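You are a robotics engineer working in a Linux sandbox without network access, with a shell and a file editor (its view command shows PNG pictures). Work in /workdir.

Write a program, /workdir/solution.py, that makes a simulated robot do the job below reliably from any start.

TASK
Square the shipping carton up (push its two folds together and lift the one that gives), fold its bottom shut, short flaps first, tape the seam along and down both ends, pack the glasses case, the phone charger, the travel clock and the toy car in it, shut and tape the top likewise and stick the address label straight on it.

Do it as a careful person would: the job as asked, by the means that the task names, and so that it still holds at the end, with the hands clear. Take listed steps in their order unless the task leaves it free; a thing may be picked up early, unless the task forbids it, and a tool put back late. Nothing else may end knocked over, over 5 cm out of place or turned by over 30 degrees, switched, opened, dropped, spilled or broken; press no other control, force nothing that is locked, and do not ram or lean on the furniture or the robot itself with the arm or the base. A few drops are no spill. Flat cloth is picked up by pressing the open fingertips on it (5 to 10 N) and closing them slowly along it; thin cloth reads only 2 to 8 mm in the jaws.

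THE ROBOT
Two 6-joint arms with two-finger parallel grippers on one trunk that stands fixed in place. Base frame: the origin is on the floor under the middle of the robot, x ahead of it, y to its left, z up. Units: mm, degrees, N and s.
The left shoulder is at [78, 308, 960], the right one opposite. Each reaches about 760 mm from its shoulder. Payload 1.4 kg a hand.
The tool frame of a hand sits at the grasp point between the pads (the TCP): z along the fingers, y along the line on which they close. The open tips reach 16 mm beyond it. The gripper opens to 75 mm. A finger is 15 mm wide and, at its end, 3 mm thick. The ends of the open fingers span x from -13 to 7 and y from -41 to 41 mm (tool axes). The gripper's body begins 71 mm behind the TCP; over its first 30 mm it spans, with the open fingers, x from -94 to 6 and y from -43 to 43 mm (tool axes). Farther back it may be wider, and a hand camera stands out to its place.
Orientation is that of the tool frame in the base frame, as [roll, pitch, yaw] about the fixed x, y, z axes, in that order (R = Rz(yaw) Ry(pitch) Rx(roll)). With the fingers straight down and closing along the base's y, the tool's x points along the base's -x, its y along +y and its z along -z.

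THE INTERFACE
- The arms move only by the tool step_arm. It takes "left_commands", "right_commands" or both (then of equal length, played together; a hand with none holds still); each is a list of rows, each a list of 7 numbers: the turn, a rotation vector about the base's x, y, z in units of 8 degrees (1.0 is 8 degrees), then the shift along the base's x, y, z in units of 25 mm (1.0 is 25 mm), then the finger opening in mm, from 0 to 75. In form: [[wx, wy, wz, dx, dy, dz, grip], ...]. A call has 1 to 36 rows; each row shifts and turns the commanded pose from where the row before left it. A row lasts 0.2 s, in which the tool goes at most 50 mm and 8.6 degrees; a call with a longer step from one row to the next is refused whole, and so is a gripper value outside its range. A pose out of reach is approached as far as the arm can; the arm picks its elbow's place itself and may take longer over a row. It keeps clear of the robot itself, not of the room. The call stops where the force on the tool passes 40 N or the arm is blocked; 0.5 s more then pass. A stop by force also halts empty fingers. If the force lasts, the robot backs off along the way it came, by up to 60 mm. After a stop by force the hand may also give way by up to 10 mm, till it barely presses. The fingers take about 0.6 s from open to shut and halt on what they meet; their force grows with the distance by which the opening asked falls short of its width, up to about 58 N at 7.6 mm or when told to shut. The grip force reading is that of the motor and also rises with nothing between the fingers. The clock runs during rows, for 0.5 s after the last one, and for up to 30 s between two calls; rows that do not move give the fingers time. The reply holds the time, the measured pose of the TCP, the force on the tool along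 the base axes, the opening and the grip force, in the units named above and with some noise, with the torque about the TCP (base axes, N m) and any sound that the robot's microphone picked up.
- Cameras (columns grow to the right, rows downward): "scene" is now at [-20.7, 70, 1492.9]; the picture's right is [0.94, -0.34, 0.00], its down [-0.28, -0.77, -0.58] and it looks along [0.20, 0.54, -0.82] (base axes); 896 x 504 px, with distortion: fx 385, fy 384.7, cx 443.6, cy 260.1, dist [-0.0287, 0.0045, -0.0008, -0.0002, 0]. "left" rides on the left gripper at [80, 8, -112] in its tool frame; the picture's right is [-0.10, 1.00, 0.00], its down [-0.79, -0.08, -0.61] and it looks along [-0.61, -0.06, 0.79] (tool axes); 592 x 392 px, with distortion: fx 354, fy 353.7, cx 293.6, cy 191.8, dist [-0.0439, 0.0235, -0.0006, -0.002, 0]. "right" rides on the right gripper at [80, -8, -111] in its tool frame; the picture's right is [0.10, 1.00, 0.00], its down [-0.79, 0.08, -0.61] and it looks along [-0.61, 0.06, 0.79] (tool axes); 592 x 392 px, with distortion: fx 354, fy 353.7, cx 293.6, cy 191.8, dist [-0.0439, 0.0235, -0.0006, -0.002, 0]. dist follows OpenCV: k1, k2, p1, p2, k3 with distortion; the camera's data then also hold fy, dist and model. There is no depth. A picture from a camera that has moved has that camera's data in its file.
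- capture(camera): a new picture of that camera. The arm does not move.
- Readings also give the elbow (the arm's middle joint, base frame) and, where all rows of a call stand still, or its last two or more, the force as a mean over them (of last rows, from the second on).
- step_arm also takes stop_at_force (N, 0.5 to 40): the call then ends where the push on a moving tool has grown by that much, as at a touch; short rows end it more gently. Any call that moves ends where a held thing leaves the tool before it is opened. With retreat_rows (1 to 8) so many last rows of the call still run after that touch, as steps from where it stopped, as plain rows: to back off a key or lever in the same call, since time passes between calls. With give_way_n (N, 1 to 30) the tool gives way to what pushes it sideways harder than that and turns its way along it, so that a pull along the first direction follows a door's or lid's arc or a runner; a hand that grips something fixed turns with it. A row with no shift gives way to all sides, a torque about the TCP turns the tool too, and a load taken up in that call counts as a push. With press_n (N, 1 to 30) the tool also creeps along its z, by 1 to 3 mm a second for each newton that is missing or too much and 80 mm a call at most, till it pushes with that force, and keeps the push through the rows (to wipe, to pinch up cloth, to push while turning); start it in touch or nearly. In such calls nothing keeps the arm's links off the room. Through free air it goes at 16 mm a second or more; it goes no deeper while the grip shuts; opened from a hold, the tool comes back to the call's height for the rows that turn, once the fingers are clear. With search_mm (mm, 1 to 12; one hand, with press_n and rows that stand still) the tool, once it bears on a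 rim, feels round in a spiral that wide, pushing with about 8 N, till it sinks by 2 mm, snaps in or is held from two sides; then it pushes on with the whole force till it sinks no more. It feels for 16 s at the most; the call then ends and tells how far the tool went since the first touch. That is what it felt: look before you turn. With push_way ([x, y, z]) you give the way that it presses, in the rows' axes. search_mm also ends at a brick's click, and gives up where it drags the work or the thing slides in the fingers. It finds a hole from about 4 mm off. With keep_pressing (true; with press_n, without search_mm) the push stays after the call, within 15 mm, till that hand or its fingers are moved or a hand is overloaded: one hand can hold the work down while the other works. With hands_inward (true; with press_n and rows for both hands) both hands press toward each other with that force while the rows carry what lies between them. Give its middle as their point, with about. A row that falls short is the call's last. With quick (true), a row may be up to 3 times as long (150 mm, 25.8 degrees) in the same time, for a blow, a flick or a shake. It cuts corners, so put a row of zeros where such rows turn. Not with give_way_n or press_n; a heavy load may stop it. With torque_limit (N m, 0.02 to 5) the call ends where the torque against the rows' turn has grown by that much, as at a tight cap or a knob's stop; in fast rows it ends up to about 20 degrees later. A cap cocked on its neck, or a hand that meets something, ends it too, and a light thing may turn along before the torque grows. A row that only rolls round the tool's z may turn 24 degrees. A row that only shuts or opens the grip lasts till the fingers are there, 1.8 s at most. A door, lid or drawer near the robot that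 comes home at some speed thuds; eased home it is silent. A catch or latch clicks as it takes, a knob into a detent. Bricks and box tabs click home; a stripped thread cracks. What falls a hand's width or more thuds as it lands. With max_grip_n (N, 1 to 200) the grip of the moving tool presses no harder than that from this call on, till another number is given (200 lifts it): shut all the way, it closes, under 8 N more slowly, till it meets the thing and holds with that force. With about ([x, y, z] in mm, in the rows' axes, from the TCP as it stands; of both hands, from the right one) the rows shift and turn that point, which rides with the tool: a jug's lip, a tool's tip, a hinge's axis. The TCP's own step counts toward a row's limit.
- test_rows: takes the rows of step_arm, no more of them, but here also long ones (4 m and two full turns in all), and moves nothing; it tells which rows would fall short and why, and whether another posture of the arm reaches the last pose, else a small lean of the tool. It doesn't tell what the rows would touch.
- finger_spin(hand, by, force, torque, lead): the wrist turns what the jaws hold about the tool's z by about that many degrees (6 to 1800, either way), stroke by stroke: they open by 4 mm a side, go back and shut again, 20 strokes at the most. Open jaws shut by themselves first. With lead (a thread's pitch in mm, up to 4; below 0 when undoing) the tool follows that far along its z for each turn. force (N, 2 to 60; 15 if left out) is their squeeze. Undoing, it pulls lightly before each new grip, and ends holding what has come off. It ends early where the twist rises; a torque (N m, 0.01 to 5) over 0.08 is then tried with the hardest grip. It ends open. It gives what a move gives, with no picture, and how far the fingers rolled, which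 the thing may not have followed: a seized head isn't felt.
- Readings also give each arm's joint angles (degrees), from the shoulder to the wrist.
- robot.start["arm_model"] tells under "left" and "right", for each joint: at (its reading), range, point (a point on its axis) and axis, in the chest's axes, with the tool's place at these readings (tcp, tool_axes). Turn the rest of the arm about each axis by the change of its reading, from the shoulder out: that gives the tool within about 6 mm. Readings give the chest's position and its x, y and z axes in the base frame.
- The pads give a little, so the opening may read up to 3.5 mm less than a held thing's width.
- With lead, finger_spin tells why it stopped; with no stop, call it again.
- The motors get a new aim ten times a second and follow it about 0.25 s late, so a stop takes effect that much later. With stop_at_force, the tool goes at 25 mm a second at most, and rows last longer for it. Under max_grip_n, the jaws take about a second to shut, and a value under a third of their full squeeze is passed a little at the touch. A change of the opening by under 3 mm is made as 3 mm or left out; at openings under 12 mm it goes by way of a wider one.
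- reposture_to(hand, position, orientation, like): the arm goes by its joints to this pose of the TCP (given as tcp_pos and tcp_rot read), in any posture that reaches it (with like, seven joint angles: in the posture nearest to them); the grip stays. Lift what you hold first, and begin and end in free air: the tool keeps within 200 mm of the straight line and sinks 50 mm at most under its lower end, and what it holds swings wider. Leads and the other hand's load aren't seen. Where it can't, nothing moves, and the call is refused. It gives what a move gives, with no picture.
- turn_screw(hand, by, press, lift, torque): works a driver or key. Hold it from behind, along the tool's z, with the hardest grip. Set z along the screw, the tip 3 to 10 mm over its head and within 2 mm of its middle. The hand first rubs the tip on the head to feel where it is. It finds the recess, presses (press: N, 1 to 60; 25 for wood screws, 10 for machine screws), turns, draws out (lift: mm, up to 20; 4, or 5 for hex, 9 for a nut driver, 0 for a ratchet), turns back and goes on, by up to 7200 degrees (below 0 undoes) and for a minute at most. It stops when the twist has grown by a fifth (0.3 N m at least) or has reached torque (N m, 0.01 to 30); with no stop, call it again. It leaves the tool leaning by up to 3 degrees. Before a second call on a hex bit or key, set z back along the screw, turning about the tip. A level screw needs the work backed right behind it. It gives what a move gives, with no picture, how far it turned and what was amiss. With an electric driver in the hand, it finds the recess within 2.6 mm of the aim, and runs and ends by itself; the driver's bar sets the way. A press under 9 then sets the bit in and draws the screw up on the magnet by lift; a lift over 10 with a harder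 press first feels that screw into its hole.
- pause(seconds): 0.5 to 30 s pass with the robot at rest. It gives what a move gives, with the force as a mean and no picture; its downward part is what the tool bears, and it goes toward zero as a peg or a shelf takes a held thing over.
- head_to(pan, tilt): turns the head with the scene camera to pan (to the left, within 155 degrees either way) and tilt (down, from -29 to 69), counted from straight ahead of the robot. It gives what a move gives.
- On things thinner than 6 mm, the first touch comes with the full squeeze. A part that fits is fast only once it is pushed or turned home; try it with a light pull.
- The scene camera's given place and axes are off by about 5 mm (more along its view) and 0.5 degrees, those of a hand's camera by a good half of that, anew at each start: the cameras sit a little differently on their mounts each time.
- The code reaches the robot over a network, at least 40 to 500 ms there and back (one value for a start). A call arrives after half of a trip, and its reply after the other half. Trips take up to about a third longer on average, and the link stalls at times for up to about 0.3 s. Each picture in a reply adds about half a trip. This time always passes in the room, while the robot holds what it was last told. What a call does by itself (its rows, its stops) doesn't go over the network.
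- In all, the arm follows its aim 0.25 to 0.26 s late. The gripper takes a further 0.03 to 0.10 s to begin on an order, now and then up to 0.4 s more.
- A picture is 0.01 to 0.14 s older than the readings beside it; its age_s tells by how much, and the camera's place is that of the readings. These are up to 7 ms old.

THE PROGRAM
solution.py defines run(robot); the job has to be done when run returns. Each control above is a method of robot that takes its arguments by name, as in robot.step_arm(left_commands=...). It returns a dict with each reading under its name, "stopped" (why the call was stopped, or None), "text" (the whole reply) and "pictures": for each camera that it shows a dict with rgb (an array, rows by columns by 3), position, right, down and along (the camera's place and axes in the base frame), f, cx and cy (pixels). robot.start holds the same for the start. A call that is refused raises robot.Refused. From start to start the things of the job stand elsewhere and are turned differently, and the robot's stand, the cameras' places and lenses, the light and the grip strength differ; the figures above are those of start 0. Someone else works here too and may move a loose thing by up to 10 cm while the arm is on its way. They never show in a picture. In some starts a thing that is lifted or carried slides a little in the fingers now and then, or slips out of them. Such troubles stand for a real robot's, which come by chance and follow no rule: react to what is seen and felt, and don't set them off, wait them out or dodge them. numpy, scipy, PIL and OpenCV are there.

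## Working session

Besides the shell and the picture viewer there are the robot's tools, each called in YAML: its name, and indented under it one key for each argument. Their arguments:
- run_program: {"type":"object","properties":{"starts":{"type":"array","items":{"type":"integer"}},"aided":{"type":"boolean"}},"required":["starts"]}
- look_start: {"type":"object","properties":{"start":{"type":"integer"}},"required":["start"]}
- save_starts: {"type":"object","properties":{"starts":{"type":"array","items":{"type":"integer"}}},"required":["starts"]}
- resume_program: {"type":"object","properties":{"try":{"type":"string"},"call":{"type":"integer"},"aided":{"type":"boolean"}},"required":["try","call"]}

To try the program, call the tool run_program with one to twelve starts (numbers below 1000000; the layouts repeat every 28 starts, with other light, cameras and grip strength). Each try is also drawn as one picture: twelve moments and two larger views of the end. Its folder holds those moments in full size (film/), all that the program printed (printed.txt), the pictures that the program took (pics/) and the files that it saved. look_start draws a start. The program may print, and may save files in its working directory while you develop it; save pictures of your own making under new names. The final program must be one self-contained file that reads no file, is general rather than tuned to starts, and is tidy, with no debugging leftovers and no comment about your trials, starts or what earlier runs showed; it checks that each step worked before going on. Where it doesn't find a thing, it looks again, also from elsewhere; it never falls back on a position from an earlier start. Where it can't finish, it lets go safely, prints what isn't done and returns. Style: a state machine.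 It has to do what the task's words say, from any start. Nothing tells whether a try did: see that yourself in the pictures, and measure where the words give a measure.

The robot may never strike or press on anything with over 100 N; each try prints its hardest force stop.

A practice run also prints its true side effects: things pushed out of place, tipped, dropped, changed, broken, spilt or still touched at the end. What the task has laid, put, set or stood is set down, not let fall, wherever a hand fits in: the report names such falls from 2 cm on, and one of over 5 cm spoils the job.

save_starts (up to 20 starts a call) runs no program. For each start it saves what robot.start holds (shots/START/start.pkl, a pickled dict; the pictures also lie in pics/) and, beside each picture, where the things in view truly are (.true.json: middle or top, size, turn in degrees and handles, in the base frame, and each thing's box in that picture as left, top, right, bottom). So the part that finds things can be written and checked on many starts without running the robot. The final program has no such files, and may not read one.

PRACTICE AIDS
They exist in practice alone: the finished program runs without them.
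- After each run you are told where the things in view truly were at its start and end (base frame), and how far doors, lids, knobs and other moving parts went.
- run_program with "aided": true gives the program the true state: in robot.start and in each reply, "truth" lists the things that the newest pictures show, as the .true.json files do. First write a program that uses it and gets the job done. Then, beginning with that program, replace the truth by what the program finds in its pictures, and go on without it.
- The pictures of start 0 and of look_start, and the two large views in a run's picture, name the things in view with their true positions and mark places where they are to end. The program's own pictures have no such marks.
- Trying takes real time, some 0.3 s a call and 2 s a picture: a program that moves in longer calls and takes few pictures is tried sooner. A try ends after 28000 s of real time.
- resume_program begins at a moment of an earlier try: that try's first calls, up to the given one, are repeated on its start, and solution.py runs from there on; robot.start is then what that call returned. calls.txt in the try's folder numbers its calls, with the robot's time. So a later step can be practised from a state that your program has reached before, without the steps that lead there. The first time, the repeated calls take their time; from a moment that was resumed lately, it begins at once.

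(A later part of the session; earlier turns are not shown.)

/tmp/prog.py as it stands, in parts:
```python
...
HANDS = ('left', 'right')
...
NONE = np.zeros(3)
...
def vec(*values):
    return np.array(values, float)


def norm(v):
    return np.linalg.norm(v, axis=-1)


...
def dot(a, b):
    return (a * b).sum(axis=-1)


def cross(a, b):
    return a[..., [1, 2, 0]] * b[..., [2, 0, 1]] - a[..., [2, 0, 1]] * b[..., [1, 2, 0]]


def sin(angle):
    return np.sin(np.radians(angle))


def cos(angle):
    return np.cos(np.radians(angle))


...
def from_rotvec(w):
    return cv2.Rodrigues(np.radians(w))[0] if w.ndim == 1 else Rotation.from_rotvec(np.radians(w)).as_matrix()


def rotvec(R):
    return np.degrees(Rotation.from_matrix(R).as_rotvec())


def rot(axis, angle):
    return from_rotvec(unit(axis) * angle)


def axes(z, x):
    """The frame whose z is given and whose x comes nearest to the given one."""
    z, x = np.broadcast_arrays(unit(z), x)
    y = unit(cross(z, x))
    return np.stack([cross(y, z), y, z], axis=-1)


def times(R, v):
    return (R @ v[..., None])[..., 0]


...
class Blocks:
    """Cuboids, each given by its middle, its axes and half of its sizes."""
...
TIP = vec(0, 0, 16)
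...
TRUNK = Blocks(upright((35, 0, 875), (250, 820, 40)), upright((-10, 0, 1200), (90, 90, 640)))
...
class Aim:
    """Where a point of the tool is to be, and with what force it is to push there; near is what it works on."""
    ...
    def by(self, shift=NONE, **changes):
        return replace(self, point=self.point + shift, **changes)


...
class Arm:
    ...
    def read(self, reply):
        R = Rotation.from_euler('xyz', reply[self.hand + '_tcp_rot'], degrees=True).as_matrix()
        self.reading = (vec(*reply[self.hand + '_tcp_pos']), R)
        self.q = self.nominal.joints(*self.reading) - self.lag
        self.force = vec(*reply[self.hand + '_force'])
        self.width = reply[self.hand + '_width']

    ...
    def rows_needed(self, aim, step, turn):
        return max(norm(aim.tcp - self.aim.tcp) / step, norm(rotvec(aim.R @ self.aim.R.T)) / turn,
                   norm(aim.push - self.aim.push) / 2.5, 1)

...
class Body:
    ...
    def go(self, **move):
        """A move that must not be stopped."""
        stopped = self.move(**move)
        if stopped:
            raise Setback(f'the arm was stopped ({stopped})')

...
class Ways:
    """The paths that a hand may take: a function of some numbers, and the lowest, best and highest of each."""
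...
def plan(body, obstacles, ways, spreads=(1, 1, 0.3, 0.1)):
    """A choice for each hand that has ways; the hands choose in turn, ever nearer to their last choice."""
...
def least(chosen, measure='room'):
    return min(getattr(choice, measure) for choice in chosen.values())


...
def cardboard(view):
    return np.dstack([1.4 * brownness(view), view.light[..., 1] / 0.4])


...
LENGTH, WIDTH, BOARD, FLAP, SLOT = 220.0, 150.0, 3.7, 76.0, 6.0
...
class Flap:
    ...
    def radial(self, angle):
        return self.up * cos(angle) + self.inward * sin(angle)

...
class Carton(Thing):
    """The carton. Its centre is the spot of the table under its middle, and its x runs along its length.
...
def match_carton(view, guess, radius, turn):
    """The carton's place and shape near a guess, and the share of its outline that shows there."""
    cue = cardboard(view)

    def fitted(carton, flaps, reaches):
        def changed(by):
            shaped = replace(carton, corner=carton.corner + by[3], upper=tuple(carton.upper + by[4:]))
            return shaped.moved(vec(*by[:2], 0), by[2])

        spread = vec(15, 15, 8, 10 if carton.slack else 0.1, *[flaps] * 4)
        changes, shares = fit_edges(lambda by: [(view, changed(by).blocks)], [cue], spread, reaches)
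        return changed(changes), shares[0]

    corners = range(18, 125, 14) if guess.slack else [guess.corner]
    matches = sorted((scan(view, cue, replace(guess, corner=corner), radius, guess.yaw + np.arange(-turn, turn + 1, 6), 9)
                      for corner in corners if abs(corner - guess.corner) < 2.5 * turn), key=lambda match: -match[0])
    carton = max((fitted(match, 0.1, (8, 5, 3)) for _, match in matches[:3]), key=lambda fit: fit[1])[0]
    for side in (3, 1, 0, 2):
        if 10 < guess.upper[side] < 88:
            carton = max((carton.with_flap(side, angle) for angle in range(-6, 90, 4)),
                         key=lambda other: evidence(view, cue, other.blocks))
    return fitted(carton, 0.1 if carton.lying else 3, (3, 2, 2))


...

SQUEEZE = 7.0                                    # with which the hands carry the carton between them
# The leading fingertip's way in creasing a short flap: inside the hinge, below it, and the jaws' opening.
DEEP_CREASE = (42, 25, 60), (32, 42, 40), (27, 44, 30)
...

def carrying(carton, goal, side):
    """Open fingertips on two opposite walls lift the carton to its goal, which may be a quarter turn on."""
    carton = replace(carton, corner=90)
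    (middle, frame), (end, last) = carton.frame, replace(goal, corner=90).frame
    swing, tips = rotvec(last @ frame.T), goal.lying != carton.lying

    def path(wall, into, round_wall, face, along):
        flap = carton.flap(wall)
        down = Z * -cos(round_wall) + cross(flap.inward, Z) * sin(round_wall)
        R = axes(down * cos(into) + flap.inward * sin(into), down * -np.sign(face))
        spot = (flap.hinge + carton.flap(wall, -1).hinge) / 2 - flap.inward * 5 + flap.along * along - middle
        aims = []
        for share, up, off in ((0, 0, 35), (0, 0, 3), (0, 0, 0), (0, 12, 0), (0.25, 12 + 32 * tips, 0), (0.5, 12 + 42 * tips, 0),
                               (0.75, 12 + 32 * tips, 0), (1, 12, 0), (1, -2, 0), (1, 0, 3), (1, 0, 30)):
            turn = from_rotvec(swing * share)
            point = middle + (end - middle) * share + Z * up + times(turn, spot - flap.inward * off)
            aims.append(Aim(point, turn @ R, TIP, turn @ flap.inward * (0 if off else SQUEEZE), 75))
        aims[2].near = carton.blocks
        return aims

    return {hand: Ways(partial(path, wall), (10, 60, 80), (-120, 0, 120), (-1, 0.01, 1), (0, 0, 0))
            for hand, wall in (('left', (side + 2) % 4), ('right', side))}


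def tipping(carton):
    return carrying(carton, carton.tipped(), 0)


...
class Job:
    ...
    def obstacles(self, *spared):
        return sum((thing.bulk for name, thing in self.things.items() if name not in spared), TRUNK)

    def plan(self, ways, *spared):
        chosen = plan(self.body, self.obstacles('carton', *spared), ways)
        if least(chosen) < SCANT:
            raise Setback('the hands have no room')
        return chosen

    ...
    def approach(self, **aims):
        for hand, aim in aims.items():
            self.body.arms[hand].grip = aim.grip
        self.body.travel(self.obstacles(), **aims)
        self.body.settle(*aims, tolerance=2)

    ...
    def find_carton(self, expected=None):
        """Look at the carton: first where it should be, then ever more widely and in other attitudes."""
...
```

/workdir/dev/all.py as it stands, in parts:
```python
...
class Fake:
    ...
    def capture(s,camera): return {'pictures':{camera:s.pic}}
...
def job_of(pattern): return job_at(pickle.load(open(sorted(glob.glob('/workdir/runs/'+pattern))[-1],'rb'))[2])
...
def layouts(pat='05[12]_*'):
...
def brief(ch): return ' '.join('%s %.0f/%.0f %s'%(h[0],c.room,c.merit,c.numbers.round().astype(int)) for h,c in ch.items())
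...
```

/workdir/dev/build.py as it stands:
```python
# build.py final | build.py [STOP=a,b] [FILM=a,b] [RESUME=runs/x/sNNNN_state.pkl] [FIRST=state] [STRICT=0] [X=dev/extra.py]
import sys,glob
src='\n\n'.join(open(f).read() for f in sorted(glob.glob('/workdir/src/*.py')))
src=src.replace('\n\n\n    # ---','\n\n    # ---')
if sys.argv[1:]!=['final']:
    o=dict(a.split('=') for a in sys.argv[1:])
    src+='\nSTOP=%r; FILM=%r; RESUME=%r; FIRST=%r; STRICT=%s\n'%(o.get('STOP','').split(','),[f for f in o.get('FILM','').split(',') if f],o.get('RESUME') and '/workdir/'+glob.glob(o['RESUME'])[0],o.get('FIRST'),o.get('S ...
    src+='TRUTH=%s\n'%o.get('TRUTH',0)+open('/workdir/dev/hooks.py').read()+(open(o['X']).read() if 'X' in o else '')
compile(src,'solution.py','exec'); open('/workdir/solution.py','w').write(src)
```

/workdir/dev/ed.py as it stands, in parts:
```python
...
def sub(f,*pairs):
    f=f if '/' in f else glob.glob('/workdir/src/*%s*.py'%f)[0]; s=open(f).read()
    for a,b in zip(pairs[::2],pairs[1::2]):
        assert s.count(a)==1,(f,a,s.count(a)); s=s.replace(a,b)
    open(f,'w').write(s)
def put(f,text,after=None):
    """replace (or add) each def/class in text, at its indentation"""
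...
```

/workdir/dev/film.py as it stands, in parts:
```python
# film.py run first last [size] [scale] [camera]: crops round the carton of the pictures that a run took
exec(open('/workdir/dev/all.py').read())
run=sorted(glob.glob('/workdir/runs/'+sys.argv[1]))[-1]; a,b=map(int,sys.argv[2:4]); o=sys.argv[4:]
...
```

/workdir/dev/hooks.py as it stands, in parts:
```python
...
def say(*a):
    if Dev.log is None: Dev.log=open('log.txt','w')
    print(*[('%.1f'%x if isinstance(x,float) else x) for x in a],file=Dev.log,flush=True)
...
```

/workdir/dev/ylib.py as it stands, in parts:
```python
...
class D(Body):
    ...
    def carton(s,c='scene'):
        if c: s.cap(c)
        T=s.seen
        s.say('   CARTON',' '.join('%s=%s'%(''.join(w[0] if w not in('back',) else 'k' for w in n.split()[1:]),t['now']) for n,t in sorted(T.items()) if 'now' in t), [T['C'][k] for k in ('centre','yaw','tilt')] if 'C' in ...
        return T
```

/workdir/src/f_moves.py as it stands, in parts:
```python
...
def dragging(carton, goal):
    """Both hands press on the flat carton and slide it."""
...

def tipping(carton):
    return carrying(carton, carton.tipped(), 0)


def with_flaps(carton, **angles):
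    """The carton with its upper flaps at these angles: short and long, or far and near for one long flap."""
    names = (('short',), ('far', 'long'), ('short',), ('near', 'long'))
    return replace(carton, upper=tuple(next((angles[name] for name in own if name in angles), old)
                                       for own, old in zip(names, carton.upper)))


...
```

```bash
cd /workdir && dev/L
```

```text
== stop tip_over 171 0
--- 75 56 -1 l 25/25 [56  0 -1  0] r 25/25 [56  0 -1  0]
  176 extra l e[ 2. -4.  4.] F[-1. 12. -1.] w75 r e[-3.  5. -3.] F[  4. -13.  -0.] w75  C=[405.  43. 866.],-80.0,90
  178 extra l e[ 1. -7.  3.] F[-2.  7. -1.] w75 r e[-5.  8. -3.] F[ 1. -8. -2.] w75  C=[405.  45. 868.],-80.0,90
  180 extra l e[ 1. -7.  4.] F[-2.  9. -1.] w75 r e[-6.  8. -3.] F[ 2. -9.  0.] w75  C=[405.  45. 868.],-80.0,90
  181 extra l e[ 1. -3.  1.] F[-2. -2. -1.] w75 r e[-3.  2. -1.] F[-4.  0. -1.] w75  C=[405.  44. 866.],-80.0,90
  seen 183 (476 56 -78.9) S c90 [90 91 90 90] -> (476 57 -78.8) S c90 [90 93 90 90] 0.97 err [-4. -2.  1.] 1.2 
--- 0 56 -1 l 25/25 [56  0 -1  0] r 25/25 [56  0 -1  0]
  186 extra l e[ 1. -4.  3.] F[-2. 13.  0.] w0 r e[-2.  6.  3.] F[  6. -12.   0.] w0  C=[405.  45. 866.],-80.0,90
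  188 extra l e[ 2. -7.  4.] F[-2. 11. -2.] w0 r e[-6. 10.  4.] F[  1. -10.  -2.] w0  C=[404.  45. 869.],-80.0,90
  190 extra l e[ 2. -7.  4.] F[-1. 10. -2.] w0 r e[-6. 10.  4.] F[ 1. -9. -2.] w0  C=[404.  45. 869.],-80.0,90
  191 extra l e[ 0. -4.  1.] F[-1. -2. -0.] w0 r e[-2.  4.  5.] F[-3. -0. -1.] w0  C=[407.  46. 866.],-80.0,90
  seen 193 (476 57 -78.8) S c90 [90 93 90 90] -> (477 60 -79.4) S c90 [90 95 90 90] 0.99 err [-6. -1.  1.] 0.6 
--- 0 56 1 l 25/25 [56  0  1  0] r 25/25 [56  0  1  0]
  197 extra l e[-0. -3.  8.] F[-3. 10. -1.] w0 r e[-1.  4.  1.] F[  5. -10.  -0.] w0  C=[407.  47. 866.],-80.0,90
  199 extra l e[-1. -5.  5.] F[-2.  9. -1.] w0 r e[-2.  7.  1.] F[ 3. -9. -1.] w0  C=[406.  48. 870.],-80.0,90
  201 extra l e[-1. -5.  5.] F[-3.  8. -2.] w0 r e[-2.  7.  1.] F[ 2. -9. -1.] w0  C=[406.  48. 870.],-80.0,90
  202 extra l e[-0. -1.  6.] F[-1. -0. -1.] w0 r e[0. 1. 1.] F[-4.  1. -0.] w0  C=[408.  48. 866.],-80.0,90
  seen 204 (477 60 -79.4) S c90 [90 95 90 90] -> (479 62 -79.6) S c91 [90 96 90 90] 0.97 err [-5. -1.  1.] 0.4 
--- 75 76 1 l 25/25 [76  0  1  0] r 25/25 [76  3  1  0]
  207 extra l e[-2. -2.  0.] F[-0. 10. -1.] w75 r e[-4.  6. -6.] F[  1. -10.  -0.] w75  C=[408.  52. 867.],-80.0,90
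  209 extra l e[-2. -3. -0.] F[-2. 10. -2.] w75 r e[-4.  7. -9.] F[ 0. -8. -1.] w75  C=[409.  52. 885.],-80.0,90
  211 extra l e[-1. -3. -0.] F[-2. 10. -1.] w75 r e[-4.  7. -9.] F[ 1. -8. -1.] w75  C=[409.  52. 885.],-80.0,90
  212 extra l e[1. 0. 2.] F[-2. -1.  1.] w75 r e[ 0.  1. -2.] F[-3.  2.  1.] w75  C=[408.  52. 866.],-80.0,90
  seen 214 (479 62 -79.6) S c91 [90 96 90 90] -> (478 65 -79.8) S c91 [90 98 90 90] 0.97 err [-5. -2.  1.] 0.2 
--- 0 76 -1 l 25/25 [76  0 -1  0] r 25/25 [76  0 -1  0]
  220 extra l e[-1. -4.  1.] F[ 0.  9. -0.] w0 r e[-7.  6.  7.] F[-0. -8. -1.] w0  C=[406.  54. 867.],-81.0,90
  222 extra l e[-3. -5. -2.] F[-3.  9. -2.] w0 r e[-3.  7.  7.] F[  2. -10.  -1.] w0  C=[407.  51. 887.],-79.0,92
  224 extra l e[-3. -5. -2.] F[-2. 10. -2.] w0 r e[-3.  7.  7.] F[  4. -10.  -2.] w0  C=[407.  51. 887.],-79.0,92
  225 extra l e[-2. -0. -2.] F[-3. -3.  1.] w0 r e[-0. -0.  7.] F[-4.  1.  0.] w0  C=[408.  52. 866.],-79.0,90
  seen 227 (478 65 -79.8) S c91 [90 98 90 90] -> (478 67 -78.9) S c91 [ 90 100  90  90] 0.98 err [-5. -1.  1.] 0.1 
--- 75 15 1 l 25/25 [15  0  1  0] r 25/25 [15  0  1  0]
  232 extra l e[ 6. -1.  6.] F[-2. 13.  1.] w75 r e[1. 5. 0.] F[  5. -11.   0.] w75  C=[408.  54. 867.],-79.0,90
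  234 extra l e[  5. -49.  28.] F[ 0. -0. -0.] w75 r e[-26.  63.  20.] F[-6. -1. -2.] w75  C=[397.  71. 866.],-78.0,90
  236 extra l e[  5. -50.  29.] F[-0. -0. -0.] w75 r e[-26.  63.  22.] F[-3. -1. -1.] w75  C=[397.  71. 866.],-78.0,90
  237 extra l e[  8. -16.  29.] F[ 0. -0.  7.] w75 r e[-1.  1. -1.] F[4. 2. 0.] w75  C=[390. 110. 888.],-79.0,90
  seen 239 (478 67 -78.9) S c91 [ 90 100  90  90] -> (465 102 -80.0) S c91 [ 90 100  90  90] 0.91 err [-4. -2.  1.] 0.0 
```

```bash
cd /workdir
cat > /tmp/e.py <<'E'
import sys; sys.path.insert(0,'dev')
from ed import *
put('moves','''
def carrying(carton, goal, side):
    """Open fingertips, end on to two opposite walls, lift the carton to its goal, which may be a quarter turn on."""
    middle, frame = replace(carton, corner=90).frame
    end, last = replace(goal, corner=90).frame
    swing, tips = rotvec(last @ frame.T), goal.lying != carton.lying

    def path(wall, roll, first_lean, last_lean):
        flap = replace(carton, corner=90).flap(wall)
        R = rot(flap.inward, roll) @ axes(flap.inward, Z)
        spot = (flap.hinge + replace(carton, corner=90).flap(wall, -1).hinge) / 2 - flap.inward * 2 - middle
        aims = []
        for share, up, off in ((0, 0, 35), (0, 0, 3), (0, 0, 0), (0, 12, 0), (0.25, 12 + 32 * tips, 0),
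                               (0.5, 12 + 42 * tips, 0), (0.75, 12 + 32 * tips, 0), (1, 12, 0), (1, -2, 0),
                               (1, 0, 3), (1, 0, 30)):
            turn, lean = from_rotvec(swing * share), first_lean + (last_lean - first_lean) * share
            point = middle + (end - middle) * share + Z * up + times(turn, spot - flap.inward * off)
            aims.append(Aim(point, turn @ R @ rot(Y, lean), TIP, turn @ flap.inward * (0 if off else SQUEEZE), 75))
        return aims

    return {hand: Ways(partial(path, wall), (-270, 0, 270), (-END_ON, 0, END_ON), (-END_ON, 0, END_ON))
            for hand, wall in (('left', (side + 2) % 4), ('right', side))}
''')
sub('moves','SQUEEZE = 7.0                                    # with which the hands carry the carton between them\n','''SQUEEZE = 8.0                                    # with which the hands carry the carton between them
END_ON = 18.0                                    # fingertips that lean more than this slide on the board
''')
sub('things','''    def fitted(carton, flaps, reaches):''','''    sprung = [10 < angle < 89.5 for angle in guess.upper]

    def fitted(carton, flaps, reaches):''','*[flaps] * 4)','*(0.001 + flaps * vec(*sprung)))','if carton.slack else 0.1,','if carton.slack else 0.001,','fitted(match, 0.1, (8, 5, 3))','fitted(match, 0, (8, 5, 3))','fitted(carton, 0.1 if carton.lying else 3, (3, 2, 2))','fitted(carton, 2, (3, 2, 2))','if 10 < guess.upper[side] < 88:','if sprung[side]:',"cue = cardboard(view)\n\n","cue = cardboard(view)\n")
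E
python3 /tmp/e.py; cat dev/p3.py; cat > /tmp/t.py <<'E'
exec(open('/workdir/dev/all.py').read())
j=dict(layouts())[27]
for name,c0 in (('lying',Carton('carton',NONE,0,True,90)),('inv',Carton('carton',NONE,0,False,90,(90,)*4)),('lying2',Carton('carton',NONE,0,True,90,(0,)*4,(90,)*4))):
  print(name)
  for yaw in (-120,-105,-90,-75,-60,-45):
    print(yaw,' | '.join(' '.join('%3.0f'%max(-99,least(plan(j.body,TRUNK,tipping(replace(c0,centre=vec(x,y,740),yaw=yaw))))) for x in (360,420,480,540)) for y in (-100,0,100,200)))
E
python3 /tmp/t.py
```

```text
from all import *
j=Job(Fake()); ob=TRUNK
def show(ch): return '%3.0f/%3.0f'%tuple(ch[h].merit for h in HANDS)
def table(name,f,yaws,xs=(400,450,500,550),ys=(-80,0,80,160)):
    t=time.time(); print('##',name)
    for yaw in yaws:
        for x in xs: print(yaw,x,*[show(plan(j.body,ob,f(vec(x,y,740),yaw),(1,1,.3))) for y in ys],sep='  ')
    print('t %.2f'%((time.time()-t)/len(yaws)/len(xs)/len(ys)))
if __name__=='__main__':
    table('square',lambda c,y:squaring(Carton('carton',c+heading(y)*75,y)),(-105,-90,-75))
    L=lambda c,y:Carton('carton',c,y,corner=90)
    table('tip',lambda c,y:carrying(L(c,y),L(c,y).tipped(),0),(-90,-70))
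lying
-120 -56 -99 -99 -99 | -99 -99 -99 -99 | -99 -99 -99 -99 | -99 -99 -99 -99
-105   9  11  14 -24 |   1 -36 -99 -96 | -55 -99 -99 -99 | -99 -99 -99 -99
-90  -1  -9 -43 -92 |   8  14  22  25 |   5  -7 -29 -87 | -44 -99 -99 -99
-75 -56 -99 -99 -99 |  -4 -50 -99 -99 |   6  10  14 -24 |   1  -2  -4 -16
-60 -99 -99 -99 -99 | -99 -99 -99 -99 | -99 -99 -99 -99 |   2 -25 -43 -99
-45 -99 -99 -99 -99 | -99 -99 -99 -99 | -99 -99 -99 -99 | -99 -99 -99 -99
inv
-120 -69 -95 -99 -99 | -99 -99 -99 -99 | -99 -99 -99 -99 | -99 -99 -99 -99
-105  10   7   3 -23 |   3 -28 -92 -92 | -57 -99 -99 -99 | -99 -99 -99 -99
-90   4  -1 -33 -81 |   6   8  21  16 |   6   1 -21 -80 | -44 -79 -99 -99
-75 -57 -99 -99 -99 |   4 -40 -99 -99 |   7   9  12 -23 |   0  -2  -0  -8
-60 -99 -99 -99 -99 | -99 -99 -99 -99 | -76 -99 -99 -99 |  -3 -26 -45 -99
-45 -99 -99 -99 -99 | -99 -99 -99 -99 | -99 -99 -99 -99 | -99 -99 -99 -99
lying2
-120 -37 -81 -99 -99 | -99 -99 -99 -99 | -99 -99 -99 -99 | -99 -99 -99 -99
-105 -14   8  -3 -17 |  -9 -24 -76 -90 | -75 -99 -99 -99 | -99 -99 -99 -99
-90 -24 -21 -30 -68 |  17  12  -3   7 | -24 -11 -15 -63 | -57 -92 -99 -99
-75 -56 -99 -99 -99 | -20 -39 -86 -98 | -11  -5  -3 -24 | -21 -13  -9  -9
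-60 -99 -99 -99 -99 | -99 -99 -99 -99 | -79 -86 -99 -99 | -12 -26 -42 -99
-45 -99 -99 -99 -99 | -99 -99 -99 -99 | -99 -99 -99 -99 | -99 -99 -99 -99
```

```bash
cd /workdir && cat > /tmp/t.py <<'E'
exec(open('/workdir/dev/all.py').read())
END_ON=22
def flipping(carton, side, sense):
    def path(wall, roll, *leans):
        flap = carton.flap(wall,-1)
        R = rot(flap.inward, roll) @ axes(flap.inward, Z); axis=carton.flap(side).inward*sense
        spot = flap.hinge+Z*24 - flap.inward * 2
        aims = []
        for share, up, off,lean in ((0, 0, 30,0), (0, 0, 0,0), (0.25, 50, 0,1),(0.5, 50, 0,2), (0.75, 50, 0,3), (1, -22, 0,4), (1, -22, 30,4)):
            aims.append(Aim(spot+Z*up-flap.inward*off, rot(axis,180*share) @ R @ rot(Y, leans[lean]), TIP, NONE, 30))
        return aims
    return {hand: Ways(partial(path, wall), (-270, 0, 270), *[(-END_ON, 0, END_ON)]*5) for hand, wall in (('left', (side + 2) % 4), ('right', side))}
j=dict(layouts())[27]
c0=Carton('carton',NONE,0,False,90,(90,)*4)
for side,y0 in ((0,-90),(3,0)):
 for sense in (1,-1):
  print(side,sense)
  for yaw in (-20,-10,0,10,20,30):
    print(yaw+y0,' | '.join(' '.join('%3.0f'%max(-99,least(plan(j.body,TRUNK,flipping(replace(c0,centre=vec(x,y,740),yaw=yaw+y0),side,sense),(1,1,.5,.3,.2,.1)))) for x in (360,420,480,540)) for y in (-100,0,100,200)))
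E
python3 /tmp/t.py
```

```text
0 1
-110 -38 -73 -79 -72 | -81 -99 -99 -99 | -92 -99 -99 -99 | -99 -99 -99 -99
-100   4  -9 -34 -28 | -23 -62 -99 -73 | -57 -96 -99 -99 | -87 -99 -99 -99
-90 -22 -48 -77 -99 |   8   5   3  -1 | -32 -71 -99 -99 | -56 -92 -99 -99
-80 -64 -99 -99 -99 | -31 -74 -99 -75 |   3  -7 -35 -30 | -40 -62 -96 -99
-70 -93 -99 -99 -99 | -72 -99 -99 -99 | -39 -71 -61 -66 | -13 -20 -34 -51
-60 -99 -99 -99 -99 | -99 -99 -99 -99 | -99 -99 -99 -99 | -33 -32 -83 -99
0 -1
-110 -29 -65 -52 -82 | -83 -99 -99 -99 | -86 -99 -99 -99 | -99 -99 -99 -99
-100   5  -3 -20 -41 | -27 -53 -92 -99 | -63 -99 -99 -99 | -84 -99 -99 -99
-90 -26 -57 -92 -99 |   8   6  -1   3 | -32 -57 -77 -99 | -63 -93 -99 -99
-80 -61 -99 -99 -99 | -22 -54 -97 -99 |  -3  -9 -23 -27 | -42 -64 -96 -99
-70 -88 -99 -99 -99 | -87 -99 -99 -99 | -34 -89 -84 -74 | -10 -23 -37 -44
-60 -99 -99 -99 -99 | -99 -99 -99 -99 | -99 -99 -99 -99 | -47 -58 -75 -99
3 1
-20  -0 -21 -35 -56 | -70 -99 -99 -99 | -72 -99 -99 -99 | -99 -99 -99 -99
-10   4   5   9  13 | -25 -41 -75 -70 | -52 -91 -99 -99 | -71 -99 -99 -99
0  -7 -38 -74 -82 |  11  18  21  24 | -18 -34 -69 -84 | -46 -75 -99 -99
10 -44 -86 -99 -99 | -25 -45 -65 -55 |   2   6  10  14 | -29 -50 -87 -99
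20 -81 -99 -99 -99 | -71 -99 -99 -99 |   3 -26 -26 -43 |   1  -4 -30 -37
30 -99 -99 -99 -99 | -99 -99 -99 -99 | -88 -91 -99 -99 |  -0  -6 -60 -99
3 -1
-20   4 -21 -61 -60 | -72 -99 -99 -99 | -85 -99 -99 -99 | -96 -99 -99 -99
-10   4   2  11  12 | -27 -28 -61 -51 | -53 -88 -99 -99 | -72 -99 -99 -99
0 -11 -29 -57 -94 |   8  12  25  21 | -19 -36 -57 -76 | -50 -85 -99 -99
10 -61 -90 -99 -99 | -27 -38 -59 -72 |  -7   5   7  10 | -26 -39 -76 -86
20 -75 -99 -99 -99 | -73 -99 -99 -99 |  -7 -30 -54 -52 |   5  -1  -8 -24
30 -99 -99 -99 -99 | -99 -99 -99 -99 | -80 -99 -99 -99 |   4 -37 -58 -99
```

```bash
cd /workdir && cat > dev/x1.py <<'E'
def astride(c,wall,g,pitch):
    f=c.flap(wall); v=c.R[:,1]; ahead=v*cos(pitch)-Z*sin(pitch); z=ahead*cos(g)+f.inward*sin(g); R=axes(z,-Z*cos(pitch)-v*sin(pitch))
    s=np.sign(dot(R[...,1],-f.inward)); spot=c.frame[0]-f.inward*113.7-v*(78.7-75*sin(g)+14)+Z*10
    return [Aim(spot-f.inward*off,R,TIP+Y*37.5*np.reshape(s,np.shape(g)),f.inward*F,75) for off,F in ((25,0),(3,0),(0,10))]
def variants(job,c):
    for g in (45,30,60):
        ch=plan(job.body,job.obstacles('carton'),{h:Ways(partial(astride,c(),w),(g,g,g),(0,10,40)) for h,w in zip(HANDS,(2,0))}); say('---',brief(ch))
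        if least(ch)>3: yield {h:k.aims for h,k in ch.items()}
def extra(job):
    b=job.body
    for P in variants(job,lambda:job.things['carton']):
        job.approach(**{h:p[0] for h,p in P.items()})
        b.go(step=8,**{h:p[1:] for h,p in P.items()}); job.robot.capture(camera='scene')
        b.go(step=8,**{h:b.arms[h].aim.by(Z*30) for h in P}); job.robot.capture(camera='scene')
        b.go(rest=8,**{h:b.arms[h].aim for h in P})
        b.go(step=8,**{h:[b.arms[h].aim.by(-Z*29),p[1],p[0]] for h,p in P.items()}); job.find_carton()
E
cat > /tmp/t.py <<'E'
exec(open('/workdir/dev/all.py').read()); exec(open('dev/x1.py').read())
j=job_of('058_start27/s0171*'); list(variants(j,lambda:j.things['carton']))
E
python3 /tmp/t.py; python3 dev/build.py RESUME=runs/058_start27/s0171* STOP=tip_over X=dev/x1.py
```

```text
--- l 25/24 [45 21] r 25/25 [45 10]
--- l 25/24 [30 22] r 25/25 [30 10]
--- l 25/25 [60 17] r 25/25 [60 10]
```

resume_program:
  try: "058_start27"
  call: 425
  aided: true

```text
start 27: the program ran to its end; ended at 819 s after 42 calls; force stops 0; side effects: none; picture: runs/060_start27/film.png
truly, at the start (base frame, mm): shipping carton middle [448.0, 25.0, 742.0], turned -88.0 degrees; glasses case middle [306.0, -433.0, 762.0], turned 170.0 degrees; shipping carton inside top [404.0, 24.0, 818.0], turned -88.0 degrees; phone charger middle [401.0, -361.0, 758.0], turned 164.0 degrees; travel clock middle [328.0, -342.0, 772.0], turned 173.0 degrees; toy car middle [252.0, -325.0, 763.0], turned 171.0 degrees; address label middle [514.0, -417.0, 815.0], turned -96.0 degrees; lost property tray middle [316.0, -388.0, 747.0], turned 168.0 degrees; shipping carton left bottom flap middle [362.0, 58.0, 748.0], turned to 0.0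 degrees (shut 90.0, open 0.0); shipping carton front bottom flap middle [359.0, 22.0, 742.0], turned to 0.0 degrees (shut 90.0, open 0.0); shipping carton back bottom flap middle [364.0, -127.0, 751.0], turned to 0.0 degrees (shut 90.0, open 0.0); shipping carton right bottom flap middle [369.0, -162.0, 744.0], turned to -0.0 degrees (shut 90.0, open 0.0); shipping carton left wall middle [447.0, 60.0, 748.0], turned to 2.0 degrees (shut 90.0, open 0.0); shipping carton right wall middle [453.0, -160.0, 744.0], turned to 2.0 degrees (shut 90.0, open 0.0); label feeder middle [540.0, -420.0, 777.0], turned -96.0 degrees; shipping carton back wall middle [452.0, -125.0, 751.0], turned to 178.0 degrees (shut 90.0, open 0.0)
truly, at the end (base frame, mm): shipping carton middle [406.0, 42.0, 866.0], turned -80.0 degrees; glasses case middle [306.0, -433.0, 762.0], turned 170.0 degrees; shipping carton inside top [481.0, 55.0, 911.0], turned -80.0 degrees; phone charger middle [401.0, -361.0, 758.0], turned 164.0 degrees; travel clock middle [328.0, -342.0, 772.0], turned 173.0 degrees; toy car middle [252.0, -325.0, 763.0], turned 171.0 degrees; address label middle [514.0, -417.0, 815.0], turned -96.0 degrees
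truly, parts that move: shipping carton left bottom flap turns from 90 (shut) to 0 (open) degrees: 0 at the start, 0 to 90 on the way, 89.9 at the end; shipping carton front bottom flap turns from 90 (shut) to 0 (open) degrees: 0 at the start, 0 to 90.3 on the way, 90.2 at the end; shipping carton back bottom flap turns from 90 (shut) to 0 (open) degrees: 0 at the start, 0 to 90.3 on the way, 90.2 at the end; shipping carton right bottom flap turns from 90 (shut) to 0 (open) degrees: -0 at the start, -0 to 90 on the way, 89.9 at the end; shipping carton left wall turns from 90 (shut) to 0 (open) degrees: 2 at the start, 2 to 90.8 on the way, 90.8 at the end; shipping carton right wall turns from 90 (shut) to 0 (open) degrees: 2 at the start, 2 to 90.8 on the way, 90.8 at the end; shipping carton back wall turns from 90 (shut) to 0 (open) degrees: 178 at the start, 178 to 178 on the way, 178 at the end; shipping carton left top flap turns from 90 (shut) to 0 (open) degrees: 0 at the start, 0 to 0 on the way, 0 at the end
```

```bash
cd /workdir && dev/L
```

```text
== stop tip_over 171 0
--- l 25/24 [45 21] r 25/25 [45 10]
  175 extra l e[-0. -5.  2.] F[-3. 10.  2.] w75 r e[-4.  5.  4.] F[ 1. -9.  0.] w75  C=[405.  43. 866.],-80.0,90
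  177 extra l e[-2. -5.  3.] F[-2.  7. -3.] w75 r e[-5.  5.  4.] F[ 2. -8. -2.] w75  C=[404.  43. 897.],-80.0,90
  179 extra l e[-2. -5.  3.] F[-1.  9. -4.] w75 r e[-5.  5.  4.] F[ 1. -8. -1.] w75  C=[404.  43. 897.],-80.0,91
  180 extra l e[ 1. -2.  3.] F[ 2.  0. -1.] w75 r e[-1. -1.  3.] F[ 1.  0. -2.] w75  C=[405.  43. 866.],-81.0,90
  seen 183 (476 56 -78.9) S c90 [90 91 90 90] -> (475 55 -79.7) S c90 [90 91 90 90] 0.93 err [-5. -2.  1.] 1.3 
--- l 25/24 [30 22] r 25/25 [30 10]
  190 extra l e[ 1. -4.  1.] F[-3. 11.  1.] w75 r e[-2.  7.  6.] F[  1. -10.   1.] w75  C=[406.  44. 867.],-81.0,90
  192 extra l e[-0. -4.  2.] F[-1.  7. -3.] w75 r e[-3.  7.  7.] F[ 3. -8. -2.] w75  C=[404.  44. 897.],-81.0,90
  194 extra l e[-0. -4.  2.] F[-2.  7. -2.] w75 r e[-4.  7.  7.] F[ 1. -8. -2.] w75  C=[404.  44. 898.],-81.0,92
  195 extra l e[1. 0. 3.] F[ 1. -0. -0.] w75 r e[-1.  0.  3.] F[ 2.  2. -3.] w75  C=[405.  43. 866.],-81.0,90
  seen 198 (475 55 -79.7) S c90 [90 91 90 90] -> (476 55 -79.9) S c90 [90 91 90 90] 0.94 err [-5. -2.  1.] 1.1 
--- l 25/25 [60 16] r 25/25 [60 10]
  205 extra l e[-1. -4.  3.] F[-3.  9. -2.] w75 r e[-2.  4.  5.] F[  1. -10.  -1.] w75  C=[406.  43. 867.],-81.0,90
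  207 extra l e[-4. -5.  4.] F[-1.  8. -3.] w75 r e[-2.  5.  6.] F[ 1. -8. -2.] w75  C=[404.  42. 898.],-80.0,90
  209 extra l e[-4. -5.  4.] F[-2.  8. -2.] w75 r e[-2.  5.  6.] F[ 1. -8. -2.] w75  C=[404.  42. 898.],-80.0,90
  210 extra l e[-0. -2.  2.] F[ 2. -0. -2.] w75 r e[ 3. -2.  3.] F[ 2.  0. -1.] w75  C=[406.  42. 866.],-80.0,90
  seen 213 (476 55 -79.9) S c90 [90 91 90 90] -> (476 54 -79.2) S c90 [90 91 90 90] 0.96 err [-5. -2.  1.] 0.8 
```

```bash
cd /workdir
cat > /tmp/e.py <<'E'
import sys; sys.path.insert(0,'dev')
from ed import *
put('things','''
    def on_way(self, goal, share, lift=0.0):
        """The carton in the hands, part of the way to a goal that may be a quarter turn on."""
        tips = goal.lying != self.lying
        held = replace(self, corner=self.corner + (goal.corner - self.corner) * share * (not tips))
        turn = rot(Z, (goal.yaw - self.yaw) * share) @ rot(self.R[:, 0], -90 * share * tips)
        shift = (goal.frame[0] - self.frame[0]) * share + Z * (lift + 55 * sin(180 * share) * tips)
        held.frame = (self.frame[0] + shift, turn @ self.frame[1])
        return held
''','tipped')
put('moves','''
def pinching(carton, goal, **sides):
    """Each hand pinches the open flap on a side; so they take the carton to its goal."""
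    def path(side, along, slant, face, first_bend, last_bend):
        def hold(share, grip, back=0.0):
            held = carton.on_way(goal, share)
            flap, bend = held.flap(side), first_bend + (last_bend - first_bend) * share
            R = axes(flap.along * sin(slant) - flap.radial(bend) * cos(slant), flap.along * np.sign(face))
            return Aim(flap.point(bend, 58 + back, 0, along), R, grip=grip, near=held.blocks if grip else Blocks())

        return [hold(0, 56, 55), hold(0, 56), *(hold(share, 0) for share in SHARES), hold(1, 36), hold(1, 36, 55)]

    spread, bend = (45, 14) if goal.lying != carton.lying else (30, 5)
    return {hand: Ways(partial(path, side), (-spread, 0, spread), (-55, 0, 55), (-1, 0.01, 1), *[(-bend, 0, bend)] * 2)
            for hand, side in sides.items()}


def carrying(carton, goal):
    """The jaws stand astride the near corners, and the outer pads hold the closed carton by its ends."""
    def path(side, inward, pitch, face):
        def hold(share, off=0.0):
            held = carton.on_way(goal, share)
            (middle, frame), across = held.frame, held.flap(side).inward
            ahead = frame[:, 1] * cos(pitch) - frame[:, 2] * sin(pitch)
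            R = axes(ahead * cos(inward) + across * sin(inward), cross(ahead, across) * np.sign(face))
            depth = np.clip(75 * sin(inward) * cos(pitch) - 14, 20, 42)
            point = middle - across * (LENGTH / 2 + BOARD + off) + frame @ Z * 10 + frame[:, 1] * (depth - WIDTH / 2 - BOARD)
            return Aim(point, R, TIP + Y * 37.5 * np.sign(face), across * (0 if off else SQUEEZE), 75, held.blocks)

        return [hold(0, 25).by(carton.R[:, 1] * -45), hold(0, 20), hold(0, 3), *map(hold, SHARES), hold(1, 3),
                hold(1, 20), hold(1, 20).by(Z * 60)]

    return {hand: Ways(partial(path, side), (28, 45, 65), (-15, 5, 45), (-1, 0.01, 1))
            for hand, side in zip(HANDS, (2, 0))}


def means_of_moving(carton, goal):
    """The holds by which the carton can be taken to a goal."""
    if carton.corner < 25:
        return [dragging(carton, goal)]
    if carton.lying:
        return [pinching(carton, goal, **{hand: 1}) for hand in HANDS]
    pairs = [(left, right) for left, right in ((2, 0), (1, 3), (3, 1)) if max(carton.upper[left::-2] + carton.upper[left::2]) < 15]
    return [pinching(carton, goal, left=left, right=right) for left, right in pairs] or [carrying(carton, goal)]
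''','carrying')
s=open('src/f_moves.py').read(); a=s.index('def tipping'); b=s.index('def with_flaps'); s=s[:a]+s[b:]
s=s.replace("END_ON = 18.0                                    # fingertips that lean more than this slide on the board\n","SHARES = (0, 0.25, 0.5, 0.75, 1)                 # the stages of a way along which the carton is taken\n").replace('SQUEEZE = 8.0 ','SQUEEZE = 11.0').replace("max(carton.upper[left::-2] + carton.upper[left::2])","max(carton.upper[left % 2::2])")
open('src/f_moves.py','w').write(s)
sub('arms',"norm(aim.push - self.aim.push) / 2.5, 1)","norm(aim.push - self.aim.push) / 2.5, 1 if aim.grip is None else 1 + abs(aim.grip - self.grip) // 7)")
E
python3 /tmp/e.py; cat > /tmp/t.py <<'E'
exec(open('/workdir/dev/all.py').read())
j=dict(layouts())[27]
for name,c0,f in (('lying',Carton('carton',NONE,0,True,75),Carton.tipped),('inv',Carton('carton',NONE,0,False,90,(90,)*4),Carton.tipped),('open',Carton('carton',NONE,0,False,90),lambda c:c),('long',Carton('carton',NONE,0,False,90,(84,0,84,0)),lambda c:c)):
  print(name); t=time.time()
  for yaw in (-120,-105,-90,-75,-60,-45,-30):
    print('%4d'%yaw,' | '.join(' '.join('%3.0f'%max(-99,*[least(plan(j.body,TRUNK,w,(1,1,.3))) for c in [replace(c0,centre=vec(x,y,740),yaw=yaw)] for w in means_of_moving(c,f(c))]) for x in (360,420,480,540)) for y in (-100,0,100,200)))
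  print(time.time()-t)
E
python3 /tmp/t.py
```

```text
lying
-120  -2  16  20  21 |   4  15  21  18 |  -1   9  21  20 |   1   8  16   4
-105  -7   8  19   7 | -16   1  18  14 | -19   5  14  13 |  -5  -2   7 -32
 -90 -17  -1  11   1 | -16   4   7  -5 | -17  -1   9  -3 | -19   1   3 -11
 -75   3   6  16 -18 | -16   6  16  14 |  -6   9  19  14 |  -3   8  16   7
 -60   5   6  20  -1 |   6  13  19  20 |  -2  20  20  22 |  -2  22  20  15
 -45  13  12  23  18 |  11  23  22  25 |  11  25  25  22 |  15  23  24  20
 -30  19  20  16  14 |   4  21  24  25 |  11  22  25  25 |  22  24  23  25
8.877439260482788
inv
-120 -45 -61 -83 -99 | -68 -59 -80 -99 | -46 -70 -79 -99 | -42 -58 -98 -96
-105 -20 -18 -35 -59 | -11 -40 -43 -71 | -18 -54 -60 -78 | -36 -53 -69 -87
 -90  -4  -6 -32 -41 | -15  11   7 -21 | -11  -4 -33 -39 | -19 -27 -67 -56
 -75 -16 -51 -60 -78 | -11 -42 -44 -70 | -19 -17 -37 -61 | -11  -8 -28 -65
 -60 -47 -68 -76 -99 | -56 -59 -80 -99 | -45 -59 -83 -99 | -36 -60 -98 -99
 -45 -56 -93 -95 -99 | -71 -81 -99 -99 | -68 -94 -99 -99 | -83 -99 -99 -99
 -30 -87 -99 -99 -99 | -89 -94 -99 -99 | -99 -99 -99 -99 | -99 -99 -99 -99
11.211130380630493
open
-120  25  25  25  25 |  25  25  25  25 |  19  24  25   9 |  23  25 -11 -44
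-105  25  25  25  25 |  25  25  25  25 |  25  25  25  25 |  25  17   8   6
 -90  25  25  25  25 |  25  25  25  25 |  25  25  25  25 |  25  25  25   4
 -75  25  25  25  25 |  25  25  25  25 |  25  25  25  25 |  25  25  25  15
 -60  18  25  25  19 |  25  25  25  25 |  25  25  25  25 |  25  25  25   7
 -45  25  25  25  23 |  21  18  23  23 |  25  25  25  18 |  25  25  18 -27
 -30  25  25  24  25 |  25  25  25  25 |  18  21  18  -7 |  25  22 -20 -61
24.56662917137146
long
-120  25  22   1 -37 |  25  19   5 -56 |  19  15  15 -10 |  25  25 -11 -45
-105  25  25  24   7 |  25  25  25 -21 |  25  24   0 -51 |  16  -5 -43 -76
 -90  25  25  13 -39 |  25  25  13 -34 |  25  25  -2 -35 |  24   7 -36 -53
 -75  25  22  -1 -43 |  25  25  23 -20 |  25  25  25   9 |  25  23  -9 -12
 -60  18  16   7 -11 |  25  18  -2 -56 |  25  24  -3 -39 |  25  10 -21 -68
 -45  25  24  25  23 |  14  12   7  -1 |  11 -23 -54 -57 |  -3 -38 -79 -99
 -30  24  24  24  25 |  24  25  25  25 |  13   5   5  -7 | -54 -48 -58 -75
15.688862323760986
```

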